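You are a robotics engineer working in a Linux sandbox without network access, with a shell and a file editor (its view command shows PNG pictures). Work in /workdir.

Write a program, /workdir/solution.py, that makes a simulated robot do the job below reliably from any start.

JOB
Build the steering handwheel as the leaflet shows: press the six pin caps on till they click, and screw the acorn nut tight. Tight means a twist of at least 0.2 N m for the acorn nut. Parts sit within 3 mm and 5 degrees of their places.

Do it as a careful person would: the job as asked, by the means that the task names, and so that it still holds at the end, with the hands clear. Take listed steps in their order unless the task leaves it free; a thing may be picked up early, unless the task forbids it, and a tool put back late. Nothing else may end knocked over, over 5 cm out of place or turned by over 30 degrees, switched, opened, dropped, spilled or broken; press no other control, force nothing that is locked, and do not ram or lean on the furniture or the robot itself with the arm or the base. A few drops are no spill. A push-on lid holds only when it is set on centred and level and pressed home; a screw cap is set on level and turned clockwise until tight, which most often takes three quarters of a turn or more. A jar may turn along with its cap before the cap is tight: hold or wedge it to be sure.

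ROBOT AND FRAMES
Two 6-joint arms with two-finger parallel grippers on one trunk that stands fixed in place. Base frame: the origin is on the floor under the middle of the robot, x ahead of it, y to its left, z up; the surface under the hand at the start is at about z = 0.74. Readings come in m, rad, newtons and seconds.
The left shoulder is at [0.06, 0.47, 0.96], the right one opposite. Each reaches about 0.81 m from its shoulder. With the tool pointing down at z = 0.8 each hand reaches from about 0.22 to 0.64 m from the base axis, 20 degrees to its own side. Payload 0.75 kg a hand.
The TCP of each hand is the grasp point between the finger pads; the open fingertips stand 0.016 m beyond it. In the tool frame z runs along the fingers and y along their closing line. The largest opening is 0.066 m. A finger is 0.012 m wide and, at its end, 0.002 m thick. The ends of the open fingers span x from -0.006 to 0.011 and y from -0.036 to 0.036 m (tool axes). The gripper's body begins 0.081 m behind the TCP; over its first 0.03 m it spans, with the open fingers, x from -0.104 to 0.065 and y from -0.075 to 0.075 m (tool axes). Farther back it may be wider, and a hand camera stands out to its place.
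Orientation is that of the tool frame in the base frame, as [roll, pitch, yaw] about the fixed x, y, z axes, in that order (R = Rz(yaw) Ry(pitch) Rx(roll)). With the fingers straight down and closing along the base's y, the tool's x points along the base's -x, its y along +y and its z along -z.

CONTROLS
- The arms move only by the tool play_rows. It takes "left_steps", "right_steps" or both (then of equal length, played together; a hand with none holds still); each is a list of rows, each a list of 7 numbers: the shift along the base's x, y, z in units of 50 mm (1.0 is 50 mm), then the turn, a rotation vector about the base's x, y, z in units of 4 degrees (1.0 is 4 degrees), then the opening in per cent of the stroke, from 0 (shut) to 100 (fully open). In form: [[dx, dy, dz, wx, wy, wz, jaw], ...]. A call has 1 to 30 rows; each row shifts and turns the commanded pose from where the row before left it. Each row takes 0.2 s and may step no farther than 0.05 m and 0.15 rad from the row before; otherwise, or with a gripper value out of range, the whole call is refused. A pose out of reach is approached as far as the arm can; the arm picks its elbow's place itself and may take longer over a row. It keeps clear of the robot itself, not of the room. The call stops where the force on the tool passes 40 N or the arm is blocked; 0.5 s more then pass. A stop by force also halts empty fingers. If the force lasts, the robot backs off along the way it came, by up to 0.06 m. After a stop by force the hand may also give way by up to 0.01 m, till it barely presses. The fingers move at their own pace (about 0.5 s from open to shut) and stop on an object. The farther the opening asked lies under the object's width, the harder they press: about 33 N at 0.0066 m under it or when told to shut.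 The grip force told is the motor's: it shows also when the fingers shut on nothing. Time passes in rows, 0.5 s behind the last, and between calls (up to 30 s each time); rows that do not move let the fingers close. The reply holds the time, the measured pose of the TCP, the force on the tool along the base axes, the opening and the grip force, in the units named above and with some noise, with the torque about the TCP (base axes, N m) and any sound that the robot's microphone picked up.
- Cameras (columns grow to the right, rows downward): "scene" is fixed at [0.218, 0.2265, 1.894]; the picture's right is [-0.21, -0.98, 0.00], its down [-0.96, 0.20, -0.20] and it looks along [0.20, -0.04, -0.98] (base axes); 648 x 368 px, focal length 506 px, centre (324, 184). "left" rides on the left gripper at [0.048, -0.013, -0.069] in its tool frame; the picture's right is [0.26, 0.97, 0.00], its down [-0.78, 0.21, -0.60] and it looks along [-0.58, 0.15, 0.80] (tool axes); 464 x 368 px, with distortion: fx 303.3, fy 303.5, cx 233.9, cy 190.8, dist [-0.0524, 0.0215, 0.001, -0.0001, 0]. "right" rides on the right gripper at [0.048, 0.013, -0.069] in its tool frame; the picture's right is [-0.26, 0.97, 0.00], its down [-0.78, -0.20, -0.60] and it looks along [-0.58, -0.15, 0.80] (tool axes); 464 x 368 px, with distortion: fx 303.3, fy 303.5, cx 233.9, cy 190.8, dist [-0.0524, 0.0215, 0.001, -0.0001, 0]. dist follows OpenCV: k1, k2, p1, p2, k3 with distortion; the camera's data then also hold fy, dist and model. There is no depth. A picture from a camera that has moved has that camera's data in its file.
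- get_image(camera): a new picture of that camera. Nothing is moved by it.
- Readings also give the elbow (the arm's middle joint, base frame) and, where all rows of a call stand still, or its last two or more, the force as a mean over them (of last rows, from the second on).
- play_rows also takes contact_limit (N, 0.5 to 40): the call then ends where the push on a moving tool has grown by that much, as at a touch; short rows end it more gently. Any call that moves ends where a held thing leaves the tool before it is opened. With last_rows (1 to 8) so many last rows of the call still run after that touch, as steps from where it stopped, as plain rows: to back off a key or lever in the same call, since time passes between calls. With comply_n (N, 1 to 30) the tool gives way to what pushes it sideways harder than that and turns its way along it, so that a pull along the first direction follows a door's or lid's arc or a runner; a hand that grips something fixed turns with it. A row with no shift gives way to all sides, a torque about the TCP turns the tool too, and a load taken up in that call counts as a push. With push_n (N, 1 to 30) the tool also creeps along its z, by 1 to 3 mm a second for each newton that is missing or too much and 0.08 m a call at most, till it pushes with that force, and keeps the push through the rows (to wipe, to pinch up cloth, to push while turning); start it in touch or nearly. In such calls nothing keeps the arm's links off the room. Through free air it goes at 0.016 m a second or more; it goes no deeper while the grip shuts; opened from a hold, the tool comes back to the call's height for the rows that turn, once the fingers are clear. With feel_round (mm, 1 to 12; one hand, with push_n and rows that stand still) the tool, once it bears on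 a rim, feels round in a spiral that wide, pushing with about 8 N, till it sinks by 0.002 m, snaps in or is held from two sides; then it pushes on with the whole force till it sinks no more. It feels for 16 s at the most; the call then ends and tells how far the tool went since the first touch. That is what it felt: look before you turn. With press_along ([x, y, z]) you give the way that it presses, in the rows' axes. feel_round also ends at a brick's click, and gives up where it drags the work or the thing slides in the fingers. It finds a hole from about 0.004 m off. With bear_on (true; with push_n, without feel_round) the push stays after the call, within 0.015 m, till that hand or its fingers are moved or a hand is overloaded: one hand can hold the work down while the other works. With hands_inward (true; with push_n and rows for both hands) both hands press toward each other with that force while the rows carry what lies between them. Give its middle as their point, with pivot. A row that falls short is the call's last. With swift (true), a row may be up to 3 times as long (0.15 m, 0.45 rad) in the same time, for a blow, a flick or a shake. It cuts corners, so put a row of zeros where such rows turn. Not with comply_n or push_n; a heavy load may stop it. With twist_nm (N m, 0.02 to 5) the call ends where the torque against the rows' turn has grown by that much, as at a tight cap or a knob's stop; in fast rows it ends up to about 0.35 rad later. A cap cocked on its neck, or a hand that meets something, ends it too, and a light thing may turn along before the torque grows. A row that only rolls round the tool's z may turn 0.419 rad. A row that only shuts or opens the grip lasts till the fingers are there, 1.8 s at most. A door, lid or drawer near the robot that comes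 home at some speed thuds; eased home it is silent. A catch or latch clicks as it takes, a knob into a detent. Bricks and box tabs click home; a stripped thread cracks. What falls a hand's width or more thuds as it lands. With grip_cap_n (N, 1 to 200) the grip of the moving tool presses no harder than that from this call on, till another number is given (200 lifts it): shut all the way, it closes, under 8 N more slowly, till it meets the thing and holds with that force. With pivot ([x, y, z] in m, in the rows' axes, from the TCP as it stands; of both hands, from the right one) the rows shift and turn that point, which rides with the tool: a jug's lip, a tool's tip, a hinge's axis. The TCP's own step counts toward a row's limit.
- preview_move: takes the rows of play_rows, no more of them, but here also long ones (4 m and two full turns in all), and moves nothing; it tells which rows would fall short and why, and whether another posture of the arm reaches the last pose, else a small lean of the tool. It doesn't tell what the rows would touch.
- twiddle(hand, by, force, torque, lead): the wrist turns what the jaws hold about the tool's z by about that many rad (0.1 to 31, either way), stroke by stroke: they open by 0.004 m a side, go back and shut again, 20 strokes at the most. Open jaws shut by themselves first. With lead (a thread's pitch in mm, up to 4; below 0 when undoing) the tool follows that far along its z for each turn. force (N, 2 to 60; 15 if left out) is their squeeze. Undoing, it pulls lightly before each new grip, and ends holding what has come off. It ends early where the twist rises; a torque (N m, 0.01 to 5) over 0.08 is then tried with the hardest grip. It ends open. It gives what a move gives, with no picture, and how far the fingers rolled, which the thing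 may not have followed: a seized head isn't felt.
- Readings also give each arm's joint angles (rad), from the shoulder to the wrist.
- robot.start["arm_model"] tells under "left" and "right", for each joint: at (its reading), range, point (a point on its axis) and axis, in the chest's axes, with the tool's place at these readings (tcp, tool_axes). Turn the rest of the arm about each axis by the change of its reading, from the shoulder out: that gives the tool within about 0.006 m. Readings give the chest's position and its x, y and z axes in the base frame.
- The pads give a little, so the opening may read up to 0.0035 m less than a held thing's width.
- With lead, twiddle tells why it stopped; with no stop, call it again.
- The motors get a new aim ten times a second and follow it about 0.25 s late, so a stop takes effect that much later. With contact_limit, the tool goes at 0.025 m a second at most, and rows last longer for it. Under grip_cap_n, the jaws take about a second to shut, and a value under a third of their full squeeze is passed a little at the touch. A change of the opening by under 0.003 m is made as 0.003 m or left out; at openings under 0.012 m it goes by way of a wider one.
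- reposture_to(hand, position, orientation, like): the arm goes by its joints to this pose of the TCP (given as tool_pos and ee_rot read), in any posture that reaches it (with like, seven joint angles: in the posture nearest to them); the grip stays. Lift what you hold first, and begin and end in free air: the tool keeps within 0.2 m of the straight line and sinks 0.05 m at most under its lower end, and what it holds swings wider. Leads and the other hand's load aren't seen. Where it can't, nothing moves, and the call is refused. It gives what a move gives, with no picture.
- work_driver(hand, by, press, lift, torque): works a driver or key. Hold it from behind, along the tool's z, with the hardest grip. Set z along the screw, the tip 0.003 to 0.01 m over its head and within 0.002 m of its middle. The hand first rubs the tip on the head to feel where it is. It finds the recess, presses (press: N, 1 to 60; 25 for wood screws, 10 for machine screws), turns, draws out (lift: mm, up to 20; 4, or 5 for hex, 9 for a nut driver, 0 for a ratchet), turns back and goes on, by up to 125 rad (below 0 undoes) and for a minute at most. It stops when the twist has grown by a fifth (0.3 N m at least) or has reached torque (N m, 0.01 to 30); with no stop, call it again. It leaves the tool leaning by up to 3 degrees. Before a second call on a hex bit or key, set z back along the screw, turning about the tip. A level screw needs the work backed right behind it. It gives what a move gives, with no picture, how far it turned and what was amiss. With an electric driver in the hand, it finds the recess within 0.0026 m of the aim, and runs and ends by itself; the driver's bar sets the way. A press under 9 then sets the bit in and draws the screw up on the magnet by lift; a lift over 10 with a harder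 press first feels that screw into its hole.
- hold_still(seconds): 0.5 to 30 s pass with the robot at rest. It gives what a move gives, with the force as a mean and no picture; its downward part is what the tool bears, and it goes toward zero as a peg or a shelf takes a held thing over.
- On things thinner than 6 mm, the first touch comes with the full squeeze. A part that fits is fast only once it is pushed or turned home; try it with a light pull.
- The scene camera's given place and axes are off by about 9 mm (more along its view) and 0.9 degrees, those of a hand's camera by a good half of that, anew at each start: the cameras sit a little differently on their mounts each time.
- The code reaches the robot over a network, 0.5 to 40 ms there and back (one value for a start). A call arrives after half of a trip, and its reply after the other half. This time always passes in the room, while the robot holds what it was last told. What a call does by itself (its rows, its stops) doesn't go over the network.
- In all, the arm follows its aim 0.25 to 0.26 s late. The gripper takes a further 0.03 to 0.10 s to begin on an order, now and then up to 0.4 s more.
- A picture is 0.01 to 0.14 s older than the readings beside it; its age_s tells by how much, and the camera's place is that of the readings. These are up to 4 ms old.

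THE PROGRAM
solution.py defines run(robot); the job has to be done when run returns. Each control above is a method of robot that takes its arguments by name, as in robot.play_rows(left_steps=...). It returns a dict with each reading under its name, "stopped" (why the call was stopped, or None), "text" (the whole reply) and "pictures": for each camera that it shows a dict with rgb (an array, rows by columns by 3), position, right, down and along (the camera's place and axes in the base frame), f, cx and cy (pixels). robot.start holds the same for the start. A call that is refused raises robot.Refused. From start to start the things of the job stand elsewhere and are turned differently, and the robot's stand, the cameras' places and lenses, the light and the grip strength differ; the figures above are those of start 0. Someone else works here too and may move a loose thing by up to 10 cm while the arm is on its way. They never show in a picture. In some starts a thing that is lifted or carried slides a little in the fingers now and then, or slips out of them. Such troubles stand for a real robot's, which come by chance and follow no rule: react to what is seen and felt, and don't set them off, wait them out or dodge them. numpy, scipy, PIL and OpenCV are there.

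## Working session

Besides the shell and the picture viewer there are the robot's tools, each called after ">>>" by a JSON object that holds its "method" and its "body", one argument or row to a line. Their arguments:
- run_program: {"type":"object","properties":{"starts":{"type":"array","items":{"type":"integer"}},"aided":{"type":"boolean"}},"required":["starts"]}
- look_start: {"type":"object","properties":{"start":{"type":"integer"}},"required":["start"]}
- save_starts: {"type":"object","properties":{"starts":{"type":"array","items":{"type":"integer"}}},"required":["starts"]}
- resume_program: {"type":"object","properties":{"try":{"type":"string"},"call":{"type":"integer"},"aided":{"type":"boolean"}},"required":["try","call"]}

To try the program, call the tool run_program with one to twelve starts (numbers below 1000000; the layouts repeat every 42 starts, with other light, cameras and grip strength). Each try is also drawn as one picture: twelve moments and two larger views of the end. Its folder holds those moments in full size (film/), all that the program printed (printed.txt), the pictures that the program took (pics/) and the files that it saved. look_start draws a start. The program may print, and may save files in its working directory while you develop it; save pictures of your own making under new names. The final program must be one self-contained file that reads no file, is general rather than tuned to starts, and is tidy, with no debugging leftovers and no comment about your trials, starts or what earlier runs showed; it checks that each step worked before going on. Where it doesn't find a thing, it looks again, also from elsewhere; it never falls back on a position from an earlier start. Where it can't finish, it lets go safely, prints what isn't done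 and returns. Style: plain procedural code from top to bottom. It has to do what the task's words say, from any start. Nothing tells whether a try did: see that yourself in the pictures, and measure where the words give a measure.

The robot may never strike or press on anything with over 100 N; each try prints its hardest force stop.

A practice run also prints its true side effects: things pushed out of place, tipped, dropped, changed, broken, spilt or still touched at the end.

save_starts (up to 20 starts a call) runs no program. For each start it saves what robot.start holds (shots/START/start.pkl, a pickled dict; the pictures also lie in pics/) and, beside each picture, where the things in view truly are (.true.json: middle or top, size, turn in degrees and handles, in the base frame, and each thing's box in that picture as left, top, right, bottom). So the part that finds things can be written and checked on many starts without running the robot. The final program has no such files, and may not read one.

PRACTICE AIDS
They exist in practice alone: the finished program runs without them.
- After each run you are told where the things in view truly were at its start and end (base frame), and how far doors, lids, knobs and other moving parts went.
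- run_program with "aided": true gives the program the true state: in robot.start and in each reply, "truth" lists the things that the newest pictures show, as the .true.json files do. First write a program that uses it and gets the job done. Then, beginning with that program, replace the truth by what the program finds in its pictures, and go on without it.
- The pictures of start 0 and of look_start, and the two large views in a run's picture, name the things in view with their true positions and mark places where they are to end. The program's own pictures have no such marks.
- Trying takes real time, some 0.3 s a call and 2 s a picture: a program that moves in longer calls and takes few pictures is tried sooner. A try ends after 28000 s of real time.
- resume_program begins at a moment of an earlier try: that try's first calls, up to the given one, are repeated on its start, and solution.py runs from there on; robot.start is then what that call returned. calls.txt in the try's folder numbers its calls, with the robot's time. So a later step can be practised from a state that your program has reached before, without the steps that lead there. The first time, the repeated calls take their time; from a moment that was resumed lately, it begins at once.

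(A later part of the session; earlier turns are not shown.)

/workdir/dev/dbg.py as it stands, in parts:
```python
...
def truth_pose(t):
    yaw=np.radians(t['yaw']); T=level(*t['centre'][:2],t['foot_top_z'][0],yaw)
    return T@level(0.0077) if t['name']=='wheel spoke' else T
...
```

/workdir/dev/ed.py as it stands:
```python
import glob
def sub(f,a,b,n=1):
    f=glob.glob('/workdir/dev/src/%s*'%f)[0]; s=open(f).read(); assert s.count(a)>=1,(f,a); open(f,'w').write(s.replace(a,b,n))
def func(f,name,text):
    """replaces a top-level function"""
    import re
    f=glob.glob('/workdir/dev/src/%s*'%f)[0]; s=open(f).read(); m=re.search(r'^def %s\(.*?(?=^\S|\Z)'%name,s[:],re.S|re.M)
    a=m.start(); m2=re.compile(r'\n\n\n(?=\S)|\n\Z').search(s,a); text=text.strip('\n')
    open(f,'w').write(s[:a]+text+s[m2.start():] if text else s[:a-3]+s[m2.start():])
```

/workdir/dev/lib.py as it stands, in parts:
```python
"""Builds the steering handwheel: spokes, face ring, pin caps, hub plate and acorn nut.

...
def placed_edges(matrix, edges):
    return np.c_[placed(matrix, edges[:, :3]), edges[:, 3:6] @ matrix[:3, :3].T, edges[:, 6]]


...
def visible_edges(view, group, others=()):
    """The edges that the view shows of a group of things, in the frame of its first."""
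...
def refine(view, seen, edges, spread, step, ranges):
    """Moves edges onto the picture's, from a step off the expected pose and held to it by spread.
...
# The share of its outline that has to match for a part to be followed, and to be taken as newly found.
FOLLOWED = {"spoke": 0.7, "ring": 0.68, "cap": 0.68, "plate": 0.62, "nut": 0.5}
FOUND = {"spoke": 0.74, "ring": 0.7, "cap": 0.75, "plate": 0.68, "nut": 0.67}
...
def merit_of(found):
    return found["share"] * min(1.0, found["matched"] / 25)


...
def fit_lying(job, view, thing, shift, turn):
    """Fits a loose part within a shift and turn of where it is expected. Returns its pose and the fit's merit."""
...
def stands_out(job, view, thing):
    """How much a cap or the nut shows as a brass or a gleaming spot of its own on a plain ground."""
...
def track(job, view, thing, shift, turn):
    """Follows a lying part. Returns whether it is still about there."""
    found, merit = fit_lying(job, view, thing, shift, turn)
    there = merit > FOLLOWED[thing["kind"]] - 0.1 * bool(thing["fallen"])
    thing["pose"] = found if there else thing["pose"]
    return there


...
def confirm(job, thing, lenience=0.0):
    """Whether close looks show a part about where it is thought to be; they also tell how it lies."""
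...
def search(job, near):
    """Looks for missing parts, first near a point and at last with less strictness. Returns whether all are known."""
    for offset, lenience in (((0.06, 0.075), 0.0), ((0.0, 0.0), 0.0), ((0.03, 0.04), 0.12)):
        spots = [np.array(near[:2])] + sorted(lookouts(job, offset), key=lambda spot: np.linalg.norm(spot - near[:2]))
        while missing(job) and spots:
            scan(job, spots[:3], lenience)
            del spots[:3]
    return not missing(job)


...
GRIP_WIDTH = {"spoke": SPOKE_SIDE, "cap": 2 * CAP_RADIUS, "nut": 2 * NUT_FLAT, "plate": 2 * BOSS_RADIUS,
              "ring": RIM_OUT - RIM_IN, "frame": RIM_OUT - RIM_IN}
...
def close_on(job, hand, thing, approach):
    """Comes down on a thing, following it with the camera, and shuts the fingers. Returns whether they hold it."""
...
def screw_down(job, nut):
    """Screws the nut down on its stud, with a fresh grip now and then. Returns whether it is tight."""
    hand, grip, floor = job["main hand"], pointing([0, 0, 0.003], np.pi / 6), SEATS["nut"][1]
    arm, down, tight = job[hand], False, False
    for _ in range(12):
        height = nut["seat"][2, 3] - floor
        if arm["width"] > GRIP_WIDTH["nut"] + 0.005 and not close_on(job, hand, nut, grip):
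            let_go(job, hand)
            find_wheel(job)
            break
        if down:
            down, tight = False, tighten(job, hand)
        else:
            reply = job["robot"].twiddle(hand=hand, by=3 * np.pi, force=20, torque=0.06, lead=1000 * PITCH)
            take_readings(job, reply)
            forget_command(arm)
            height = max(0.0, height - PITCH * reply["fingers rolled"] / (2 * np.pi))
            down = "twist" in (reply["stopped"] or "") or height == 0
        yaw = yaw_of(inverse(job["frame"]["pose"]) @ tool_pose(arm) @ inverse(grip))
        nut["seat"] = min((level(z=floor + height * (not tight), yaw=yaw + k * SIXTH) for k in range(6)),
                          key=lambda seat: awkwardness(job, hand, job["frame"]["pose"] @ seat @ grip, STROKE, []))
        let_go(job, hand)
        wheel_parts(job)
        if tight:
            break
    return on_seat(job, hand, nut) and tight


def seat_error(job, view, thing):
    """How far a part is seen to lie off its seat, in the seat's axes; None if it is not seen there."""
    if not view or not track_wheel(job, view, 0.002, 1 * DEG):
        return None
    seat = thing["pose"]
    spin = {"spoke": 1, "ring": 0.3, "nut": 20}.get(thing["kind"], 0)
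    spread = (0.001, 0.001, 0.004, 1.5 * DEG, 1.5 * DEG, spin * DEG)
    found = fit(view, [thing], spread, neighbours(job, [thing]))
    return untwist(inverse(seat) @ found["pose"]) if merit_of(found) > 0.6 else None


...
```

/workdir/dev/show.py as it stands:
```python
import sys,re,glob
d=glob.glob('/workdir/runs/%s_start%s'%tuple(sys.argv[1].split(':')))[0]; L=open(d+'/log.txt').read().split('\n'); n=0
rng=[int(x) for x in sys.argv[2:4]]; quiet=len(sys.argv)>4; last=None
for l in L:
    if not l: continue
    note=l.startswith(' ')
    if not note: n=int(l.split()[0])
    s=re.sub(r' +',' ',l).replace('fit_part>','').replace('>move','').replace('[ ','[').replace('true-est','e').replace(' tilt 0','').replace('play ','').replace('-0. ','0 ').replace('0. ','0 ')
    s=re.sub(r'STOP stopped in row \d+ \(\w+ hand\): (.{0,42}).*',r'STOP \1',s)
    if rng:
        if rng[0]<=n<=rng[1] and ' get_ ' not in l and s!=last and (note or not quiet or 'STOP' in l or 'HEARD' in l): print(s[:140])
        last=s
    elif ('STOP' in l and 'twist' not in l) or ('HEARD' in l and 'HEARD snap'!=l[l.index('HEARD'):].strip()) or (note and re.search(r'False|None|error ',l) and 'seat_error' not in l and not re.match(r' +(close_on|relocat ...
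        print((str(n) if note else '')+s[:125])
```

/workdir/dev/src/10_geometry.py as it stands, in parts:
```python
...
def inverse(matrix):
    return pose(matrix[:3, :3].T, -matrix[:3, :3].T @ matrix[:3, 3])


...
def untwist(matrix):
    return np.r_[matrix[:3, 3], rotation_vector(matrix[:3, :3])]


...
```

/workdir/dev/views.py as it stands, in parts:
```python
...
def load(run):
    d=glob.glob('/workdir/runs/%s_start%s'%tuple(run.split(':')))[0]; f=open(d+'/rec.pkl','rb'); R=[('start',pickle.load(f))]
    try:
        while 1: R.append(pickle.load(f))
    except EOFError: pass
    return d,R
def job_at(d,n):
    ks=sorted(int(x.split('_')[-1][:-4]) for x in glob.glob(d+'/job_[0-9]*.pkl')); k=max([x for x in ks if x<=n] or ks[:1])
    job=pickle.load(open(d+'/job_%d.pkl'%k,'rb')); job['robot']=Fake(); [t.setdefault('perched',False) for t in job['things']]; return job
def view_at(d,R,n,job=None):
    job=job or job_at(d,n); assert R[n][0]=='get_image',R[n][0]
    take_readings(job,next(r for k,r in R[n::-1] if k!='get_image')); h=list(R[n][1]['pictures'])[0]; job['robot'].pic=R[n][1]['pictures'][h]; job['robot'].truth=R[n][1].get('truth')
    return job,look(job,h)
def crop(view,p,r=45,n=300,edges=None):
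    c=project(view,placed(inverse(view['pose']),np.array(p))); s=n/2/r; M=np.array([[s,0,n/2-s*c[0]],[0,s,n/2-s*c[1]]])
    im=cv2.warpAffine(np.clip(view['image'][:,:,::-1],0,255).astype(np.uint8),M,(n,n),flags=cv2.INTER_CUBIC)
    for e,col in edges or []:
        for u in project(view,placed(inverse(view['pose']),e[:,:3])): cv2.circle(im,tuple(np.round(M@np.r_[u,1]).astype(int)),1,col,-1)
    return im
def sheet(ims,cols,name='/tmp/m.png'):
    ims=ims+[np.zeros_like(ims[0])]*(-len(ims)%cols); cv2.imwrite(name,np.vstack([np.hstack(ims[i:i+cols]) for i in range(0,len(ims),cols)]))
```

```bash
cd /workdir/dev; cat > e_.py <<'EOF'
from ed import *
sub('80','''        if arm["width"] > GRIP_WIDTH["nut"] + 0.005 and not close_on(job, hand, nut, grip):''','''        if arm["jaw"] > 0 and not close_on(job, hand, nut, grip):''')
sub('80','''    return untwist(inverse(seat) @ found["pose"]) if merit_of(found) > 0.6 else None''','''    there = merit_of(found) > (0.48 if thing["kind"] == "cap" else 0.6)
    return untwist(inverse(seat) @ found["pose"]) if there else None''')
EOF
python e_.py; python build.py; python lint.py; cat src/10_geometry.py; sed -n 60,150p src/55_calibration.py; cat build.py lint.py
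```

```text
2151 lines


# ---------------------------------------------------------------- geometry

def pose(axes, position):
    matrix = np.eye(4)
    matrix[:3, :3], matrix[:3, 3] = axes, position
    return matrix


def inverse(matrix):
    return pose(matrix[:3, :3].T, -matrix[:3, :3].T @ matrix[:3, 3])


def rotation(vector):
    return cv2.Rodrigues(np.array(vector, float))[0]


def rotation_vector(matrix):
    skew = (matrix - matrix.T)[[2, 0, 1], [1, 2, 0]] / 2
    sine = np.linalg.norm(skew)
    return skew * np.arctan2(sine, (np.trace(matrix) - 1) / 2) / max(sine, 1e-15)


def nearest_rotation(columns):
    left, _, right = np.linalg.svd(np.array(columns, float).T)
    return left @ right


def twist(vector):
    """The pose made of a shift and a rotation vector."""
    return pose(rotation(vector[3:]), vector[:3])


def untwist(matrix):
    return np.r_[matrix[:3, 3], rotation_vector(matrix[:3, :3])]


def level(x=0.0, y=0.0, z=0.0, yaw=0.0):
    return twist([x, y, z, 0, 0, yaw])


def yaw_of(matrix):
    return np.arctan2(matrix[1, 0], matrix[0, 0])


def wrapped(angle, period=2 * np.pi):
    return (angle + period / 2) % period - period / 2


def heading(angle):
    return np.array([np.cos(angle), np.sin(angle)])


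def bearing(vector):
    return np.arctan2(vector[1], vector[0])


def placed(matrix, points):
    return points @ matrix[:3, :3].T + matrix[:3, 3]


def gap(goal, start):
    """The shift and turn, in the base's axes, that lead from one pose to another."""
    return np.r_[goal[:3, 3] - start[:3, 3], rotation_vector(goal[:3, :3] @ start[:3, :3].T)]


def displaced(matrix, step):
    return pose(rotation(step[3:]) @ matrix[:3, :3], matrix[:3, 3] + step[:3])


def raised(matrix, height):
    return level(z=height) @ matrix


def pointing(tip, yaw, lean=0.0):
    """The tool pose with the fingertips at tip and the camera looking toward yaw.

    With lean, the wrist lies back from the tips and the fingers slant toward yaw.
    """
    axes = rotation([0, 0, yaw]) @ rotation([0, -lean, 0]) @ np.diag([-1.0, 1.0, -1.0])
    return pose(axes, np.array(tip) - axes @ TIP)
        for number, (x, y, yaw) in enumerate(step[24:].reshape(-1, 3)):
            places[number] = places[number] @ level(x, y, 0, yaw)


def sight_fingers(job, view):
    """Fits the fingers' outline, which tells where the camera sits on the hand."""
    bare = {**view, "open": np.pad(np.ones_like(view["open"][4:-4, 4:-4]), 4)}
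    edges = np.vstack(both_fingers(FINGER_EDGES, view["width"]))
    found = fit_edges(bare, view["tool"], edges, np.array([0.005] * 3 + [1.2 * DEG] * 3))
    if found["share"] > 0.66:
        note_sighting(job, view, found, "fingers")
        calibrate(job)
    return found["share"] > 0.66


def sight_frame(job, view, place):
    """Fits the frame, where it is expected or else where its colours show it, and calibrates."""
    places, wide = job["places"], (0.005, 0.005, 0.008, 2.5 * DEG, 2.5 * DEG, 2.5 * DEG)
    for guess in places[-1:] + [spot_frame(view)]:
        if guess is None:
            continue
        if places:
            guess = guess @ level(yaw=SIXTH * round(wrapped(yaw_of(places[-1]) - yaw_of(guess)) / SIXTH))
        found = fit(view, [{"kind": "frame", "pose": guess}], wide)
        if found["share"] > 0.74 and found["matched"] > 250:
            if len(places) == place:
                places.append(level(*found["pose"][:2, 3], TABLE, yaw_of(found["pose"])))
            note_sighting(job, view, found, place)
            calibrate(job)
            return True
    return False


def varied_viewpoints(job, hand, count):
    """Views of the frame in postures as unlike each other as the arm can reach."""
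    arm, chance = job[hand], np.random.default_rng(len(job["sightings"]))
    middle, options = job["places"][-1][:3, 3] + [0, 0, 0.02], []
    for _ in range(600):
        tool = viewpoint(middle + np.r_[chance.normal(size=2) * 0.02, 0], chance.uniform(0.17, 0.32),
                         chance.uniform(-np.pi, np.pi), chance.uniform(-18, 28) * DEG, chance.uniform(-15, 15) * DEG)
        if tip_of(tool)[2] > TABLE + 0.085 and allowed(job, hand, tool):
            options.append((tool, joint_angles(arm, tool)))
    taken, chosen = [s["angles"] for s in job["sightings"] if s["hand"] == hand], []
    while options and len(chosen) < count:
        unlike = [min(np.linalg.norm((angles - old) * [2, 2, 2, 3, 2, 0.6]) for old in taken) for _, angles in options]
        chosen.append(options.pop(int(np.argmax(unlike))))
        taken.append(chosen[-1][1])
    return [tool for tool, _ in sorted(chosen, key=lambda option: option[1][5])]


def study_frame(job, hand, place, count):
    """Finds the frame and looks at it from several sides. Returns how many views showed it."""
    spots = [(0.52, 0.0), (0.48, -0.15), (0.48, 0.15), (0.42, -0.3), (0.42, 0.3), (0.4, 0.0)]
    for spot in [old[:2, 3] for old in job["places"][-1:]] + spots:
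        if look_from_afar(job, hand, np.array(spot), place):
            shown = 1
            for tool in varied_viewpoints(job, hand, count):
                travel(job, hand, tool, 0.09)
                shown += sight_frame(job, look(job, hand), place)
            return shown
    return 0


def look_from_afar(job, hand, spot, place):
    """Looks for the frame at a spot, and first for the fingers if they have not been seen yet."""
    view = look_at(job, hand, spot, 0.34)
    if view and not any(s["hand"] == hand for s in job["sightings"]):
        seen = sight_fingers(job, view)
        for opening in (0.04, 0.053, STROKE):
            set_jaw(job, hand, opening)
            view = look(job, hand)
            seen = sight_fingers(job, view) or seen
        if not seen:
            return False
    return bool(view) and sight_frame(job, located(job, view), place)


def calibrate_arms(job, count):
    """Calibrates both arms by views of the bare frame, anew if it was moved meanwhile."""
    for _ in range(3):
        place = len(job["places"])
        shown = [study_frame(job, hand, place, count) for hand in HANDS[::-1]]
        errors = [np.linalg.norm(sighting_error(job, s)[0]) for s in job["sightings"] if s["target"] == place]
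        if min(shown) >= 3 and sum(error > 12 for error in errors) < 2:
            job["frame"]["pose"] = job["places"][-1]
            return True
        job["sightings"] = [s for s in job["sightings"] if s["target"] != place]
        calibrate(job)
    return False
import glob, sys
src=''.join(open(f).read() for f in sorted(glob.glob('/workdir/dev/src/*.py')))
open('/workdir/dev/lib.py','w').write(src)
if len(sys.argv)>1:
    if sys.argv[1]=='final': open('/workdir/solution.py','w').write(src)
    else: open('/workdir/solution.py','w').write("import sys; sys.path.insert(0,'/workdir/dev')\n"+open(sys.argv[1]).read())
print(len(src.splitlines()),'lines')
import ast,collections,builtins
s=open('/workdir/dev/lib.py').read(); t=ast.parse(s)
print([i+1 for i,l in enumerate(s.split('\n')) if len(l)>120] or '',end='')
names=[n.name for n in t.body if isinstance(n,ast.FunctionDef)]+[x.id for n in t.body if isinstance(n,ast.Assign) for y in n.targets for x in ast.walk(y) if isinstance(x,ast.Name)]
used=collections.Counter(n.id for n in ast.walk(t) if isinstance(n,ast.Name) and isinstance(n.ctx,ast.Load))
print([n for n in names if not used[n] and n!='run'] or '',end='')
for f in [n for n in t.body if isinstance(n,ast.FunctionDef)]:
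    st={n.id for n in ast.walk(f) if isinstance(n,ast.Name) and isinstance(n.ctx,ast.Store)}|{a.arg for n in ast.walk(f) if isinstance(n,ast.arguments) for a in n.args+n.kwonlyargs+[x for x in (n.vararg,n.kwarg) if x]}|{n.name for n in ast.walk(f) if isinstance(n,(ast.FunctionDef,ast.ExceptHandler)) and n is not f}
    ld={n.id for n in ast.walk(f) if isinstance(n,ast.Name) and isinstance(n.ctx,ast.Load)}
    u=st-ld-{'_'}; und=ld-st-set(names)-set(dir(builtins))-{'np','cv2','itertools','Rotation'}; sh=st&set(names)
    if u or und or sh: print(f.name,'unused',u or '','undefined',und or '','shadows',sh or '')
```

```bash
cd /workdir/dev; grep -h "seat_error" ../runs/04[012]_start*/log.txt | awk '{k=$2; for(i=1;i<=NF;i++) if($i ~ /^q[01]\./) print k, substr($i,2)}' | sort -k1,1 -k2,2n | awk '{a[$1]=a[$1]" "$2; n[$1]++} END{for(k in a) print k, n[k], substr(a[k],1,70)}'; echo; grep -h "track_held" ../runs/04[12]_start*/log.txt | awk '{for(i=1;i<=NF;i++) if($i ~ /^q[01]\./) print substr($i,2)}' | sort -n | head -12 | tr '\n' ' '; echo; grep -h "^ *track [a-z]* True" ../runs/04[12]_start*/log.txt | awk '{k=$2; for(i=1;i<=NF;i++) if($i ~ /^q[01]\./) print k, substr($i,2)}' | sort -k1,1 -k2,2n | awk '{a[$1]=a[$1]" "$2; n[$1]++} END{for(k in a) print k, n[k], substr(a[k],1,70)}'; echo; grep -h "track_wheel True" ../runs/04[12]_start*/log.txt | awk '{for(i=1;i<=NF;i++) if($i ~ /^q[01]\./) print substr($i,2)}' | sort -n | head -20 | tr '\n' ' '; echo; grep -c "confirm.*False" ../runs/042_start*/log.txt | tr '\n' ' '; python show.py 042:93 | grep confirm | head -20
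```

```text
cap 402  0.53 0.54 0.54 0.55 0.56 0.56 0.57 0.59 0.59 0.59 0.59 0.60 0.61 0.61
nut 40  0.74 0.74 0.75 0.76 0.77 0.78 0.78 0.78 0.79 0.80 0.81 0.81 0.82 0.82
plate 32  0.82 0.84 0.85 0.87 0.88 0.89 0.89 0.90 0.91 0.91 0.91 0.91 0.91 0.91
ring 35  0.58 0.66 0.67 0.71 0.71 0.71 0.71 0.75 0.76 0.76 0.76 0.77 0.78 0.80
spoke 204  0.79 0.81 0.82 0.84 0.85 0.86 0.86 0.86 0.87 0.87 0.87 0.87 0.88 0.88

0.67 0.70 0.70 0.72 0.72 0.74 0.75 0.76 0.76 0.77 0.79 0.79 
cap 482  0.74 0.74 0.75 0.75 0.76 0.76 0.76 0.78 0.78 0.79 0.79 0.79 0.80 0.80
nut 144  0.50 0.53 0.54 0.57 0.58 0.58 0.59 0.61 0.62 0.62 0.62 0.62 0.63 0.63
plate 123  0.76 0.79 0.79 0.81 0.82 0.83 0.83 0.83 0.84 0.84 0.84 0.85 0.85 0.85
ring 48  0.77 0.79 0.82 0.82 0.82 0.84 0.84 0.86 0.87 0.87 0.88 0.88 0.89 0.90
spoke 399  0.86 0.87 0.88 0.88 0.89 0.89 0.89 0.89 0.90 0.90 0.90 0.90 0.90 0.90

0.58 0.58 0.60 0.60 0.60 0.61 0.62 0.63 0.63 0.63 0.63 0.64 0.64 0.64 0.64 0.64 0.65 0.65 0.65 0.65 
../runs/042_start84/log.txt:0 ../runs/042_start85/log.txt:0 ../runs/042_start86/log.txt:0 ../runs/042_start87/log.txt:2 ../runs/042_start88/log.txt:0 ../runs/042_start89/log.txt:0 ../runs/042_start90/log.txt:0 ../runs/042_start91/log.txt:0 ../runs/042_start92/log.txt:0 ../runs/042_start93/log.txt:17 ../runs/042_start94/log.txt:0 ../runs/042_start95/log.txt:0 96 confirm nut False q0.63 e [-3 5 0] yaw -1
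99 confirm nut False q0.63 e [-152 648 0] yaw 12
103 confirm nut False q0.63 e [32 -549 0] yaw -22
115 confirm nut False q0.62 e [-2 8 0] yaw 2
129 confirm nut False q0.64 e [-2 7 0] yaw 1
143 confirm nut False q0.66 e [0 8 0] yaw -22
173 confirm nut False q0.67 e [-3 9 0] yaw 3
187 confirm nut False q0.71 e [-1 9 0] yaw 20
208 confirm nut False q0.55 e [-185 652 0] yaw 1
225 confirm nut False q0.58 e [149 -559 0] yaw 12
228 confirm nut False q0.58 e [240 -515 0] yaw 8
240 confirm nut False q0.68 e [-1 8 0] yaw 1
254 confirm nut False q0.66 e [-6 2 0] yaw 0
276 confirm nut False q0.67 e [-3 10 0] yaw 20
293 confirm nut False q0.61 e [-149 648 0] yaw 11
326 confirm nut False q0.70 e [-4 5 0] yaw 0
328 confirm nut False q0.60 e [-123 -7 0] yaw 11
```

```bash
cd /workdir/dev; grep -H "^ *track nut" ../runs/04[012]_start*/log.txt | sed 's/..\/runs\///; s/\/log.txt: */ /' | awk '{for(i=1;i<=NF;i++) if($i ~ /^q[01]\./) print substr($i,2), $0}' | sort -n | cut -c1-140 | head -24; cat > t89.py <<'EOF'
from views import *
import re
# the nut's fit in the close looks that were to confirm it
ims=[]
for run in sys.argv[1:]:
    d,R=load(run); L=open(d+'/log.txt').read().split('\n'); k=0
    for l in L:
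        if l.startswith('     survey') or k>=8: break
        if ' get_ ' in l and 'confirm' in l:
            n=int(l.split()[0]); tr=[t for t in R[n][1].get('truth',[]) if t['name']=='acorn nut']
            if not tr: continue
            job=job_at(d,n); job['things']=[]; job['frame']['pose']=job['places'][0]; job,v=view_at(d,R,n,job)
            t={'kind':'nut','pose':truth_pose(tr[0]),'seat':None,'fallen':0,'perched':False}
            if np.linalg.norm(t['pose'][:3,3]-v['pose'][:3,3])>.24: continue
            t['pose'],m=fit_lying(job,v,t,.006,3*DEG); e=visible_edges(v,[t])
            if len(e)<20: continue
            ok=refine(v,inverse(v['pose'])@t['pose'],e,np.full(6,1e-7),np.zeros(6),(2,))[2]<1.5; e=placed_edges(t['pose'],e); k+=1
            im=crop(v,t['pose'][:3,3]+[0,0,.013],40,300,[(e[ok],(0,255,0)),(e[~ok],(255,0,255))]); cv2.putText(im,'%s %d m%.2f s%.2f'%(run[4:],n,m,stands_out(job,v,t)),(2,292),0,.55,(0,255,255)); ims.append(im)
sheet(ims[:15],5)
EOF
python t89.py 042:93 042:91 042:84 042:87
```

```text
0.00 041_start85 track nut False #376 q0.00 n0 d[0. 0. 0. 0. 0. 0.] true-est [ 14 -72   0] yaw 2 tilt 0
0.00 041_start85 track nut False #605 q0.00 n0 d[0. 0. 0. 0. 0. 0.] true-est [24 62  0] yaw -17 tilt 90
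0.00 042_start84 track nut False #410 q0.00 n0 d[ 0.4 -0.   0.   0.   0.  -0. ] true-est [ 22 -51   0] yaw -3 tilt 0
0.50 042_start90 track nut True #445 q0.50 n52 d[-0.4  0.4  0.7  0.   0.  -0.4] true-est [ 1 -1  0] yaw 0 tilt 0
0.53 040_start65 track nut True #574 q0.53 n56 d[-1.4 -0.3  0.3  0.  -0.  -0.1] true-est [-6 -4  0] yaw -0 tilt 0
0.53 041_start85 track nut True #438 q0.53 n41 d[-4.3  0.5 -0.2  0.  -0.  -0.4] true-est [24 62  0] yaw -17 tilt 90
0.54 041_start82 track nut True #344 q0.54 n57 d[ 0.2 -0.1 -0.1  0.  -0.  -0.4] true-est [-2  0  0] yaw 1 tilt 0
0.57 042_start90 track nut True #444 q0.57 n60 d[-0.4 -0.4  0.3 -0.   0.   0.2] true-est [ 1 -1  0] yaw 0 tilt 0
0.58 042_start91 track nut True #789 q0.58 n69 d[-1.1  0.1  0.1 -0.  -0.  -0.9] true-est [ 1 -1  0] yaw 1 tilt 0
0.58 042_start92 track nut True #351 q0.58 n61 d[ 0.5  0.7 -0.5  0.   0.   0. ] true-est [-5 -2  0] yaw -1 tilt 0
0.59 042_start90 track nut True #644 q0.59 n63 d[-0.2  0.3 -0.1 -0.  -0.  -0. ] true-est [0 1 0] yaw -0 tilt 0
0.61 041_start82 track nut True #551 q0.61 n71 d[ 0.2  0.2  0.7  0.  -0.  -0.4] true-est [-2 -1  0] yaw 0 tilt 0
0.62 040_start73 track nut True #328 q0.62 n72 d[ 0.2 -0.  -0.2 -0.  -0.   0.3] true-est [-11  -3   0] yaw -1 tilt 0
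0.62 042_start84 track nut True #409 q0.62 n66 d[ 0.5  0.4  0.3  0.  -0.   1.5] true-est [-1 -1  0] yaw -1 tilt 0
0.62 042_start84 track nut True #565 q0.62 n65 d[ 0.5  0.7  1.  -0.  -0.   0.3] true-est [-2 -2  0] yaw -0 tilt 0
0.62 042_start86 track nut True #355 q0.62 n73 d[-0.4  1.8  0.1  0.  -0.   0.5] true-est [-1 -4  0] yaw -1 tilt 0
0.62 042_start88 track nut True #341 q0.62 n73 d[ 0.5 -0.  -0.1  0.   0.  -0.1] true-est [-10  -7   0] yaw -1 tilt 0
0.63 041_start80 track nut True #345 q0.63 n67 d[ 0.3 -0.5  0.3  0.  -0.  -0. ] true-est [0 0 0] yaw -0 tilt 0
0.63 041_start83 track nut True #555 q0.63 n67 d[ 1.7  0.5 -0.4 -0.   0.  -0.2] true-est [-8 -2  0] yaw -0 tilt 0
0.64 041_start77 track nut True #772 q0.64 n67 d[ 0.1  0.   0.2 -0.  -0.  -0.3] true-est [ 1 -1  0] yaw -1 tilt 0
0.64 041_start82 track nut True #552 q0.64 n72 d[-0.3 -0.3  0.8 -0.  -0.  -0.4] true-est [-2  0  0] yaw 0 tilt 0
0.64 042_start87 track nut True #797 q0.64 n64 d[ 1.9 -0.6  0.4 -0.   0.   0.3] true-est [-1 -4  0] yaw 29 tilt 90
0.65 041_start80 track nut True #533 q0.65 n75 d[-0.2  0.2 -0.1  0.  -0.  -0.6] true-est [-2 -1  0] yaw -1 tilt 0
0.65 041_start82 track nut True #345 q0.65 n75 d[ 0.  -0.4  0.1  0.   0.   0.2] true-est [-2  1  0] yaw 0 tilt 0
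```

View /tmp/m.png

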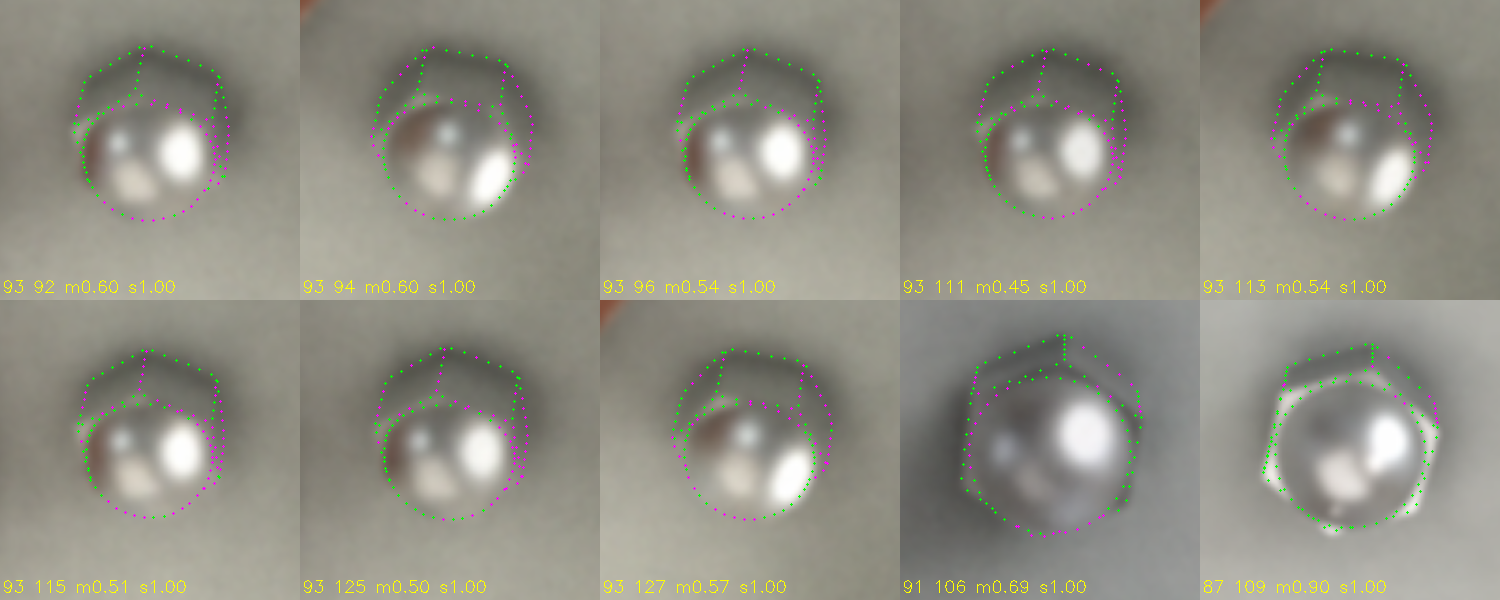

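```bash
cd /workdir/dev; cat > e_.py <<'EOF'
from ed import *
sub('57','''"plate": 0.62, "nut": 0.5}''','''"plate": 0.62, "nut": 0.42}''')
sub('57','''    there = merit > FOLLOWED[thing["kind"]] - 0.1 * bool(thing["fallen"])''','''    there = merit > max(0.4, FOLLOWED[thing["kind"]] - 0.1 * bool(thing["fallen"]))''')
sub('60','''((0.03, 0.04), 0.12)):''','''((0.03, 0.04), 0.12), ((0.09, -0.04), 0.18)):''')
EOF
python e_.py; rm e_.py; python build.py final; python lint.py; cp ../solution.py old/solution_043.py; rm -rf old/src_043; cp -r src old/src_043; cd /tmp; python -c "
import ast;s=open('/workdir/solution.py').read();ast.parse(s);exec(s,{});print('ok',len(s))"; grep -n "open(\|import \|print(\|truth" /workdir/solution.py
```

```text
2151 lines
ok 106421
7:import itertools
9:import cv2
10:import numpy as np
11:from scipy.spatial.transform import Rotation
331:            - 0.6 * max(0.0, apart(footprint(below), footprint(thing)) - 0.035) for below in everything(job)]
332:    floor = TABLE + REST_HEIGHT * (apart(job["rest"], footprint(thing)) < 0.035)
565:def footprint(thing):
912:    things = [thing for thing in things if distance_to(footprint(thing), tool[:2, 3]) < 0.17]
1130:        near = distance_to(footprint(thing), BENCH) < 0.002
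1184:        in_wheel = distance_to(footprint(job["frame"]), spots) < 0
1404:    return any(apart(footprint(thing), footprint(old)) < -0.006 for old in things)
1504:    discs = np.vstack([footprint(thing) for thing in everything(job)])
1514:        for x, y, radius in footprint(thing):
1589:    goals = [goal for goal in goals if footprint({**thing, "pose": goal["pose"]})[:, 0].min() > DECK_FRONT + 0.025]
1697:    return np.vstack([np.zeros((0, 3))] + [footprint(thing) for thing in things])
1723:    blockers = sum(BULK[thing["kind"]] * (distance_to(footprint(thing), SPOTS) < HANDLES + 0.016)
1739:    return thing["kind"] != "ring" and (thing["perched"] or apart(wheel_room(job), footprint(thing)) < 0)
1766:                for disc in footprint({**thing, "pose": level(yaw=yaw)})]
2151:    print("The handwheel is built." if trouble is None else "The handwheel is not finished: " + trouble)
```

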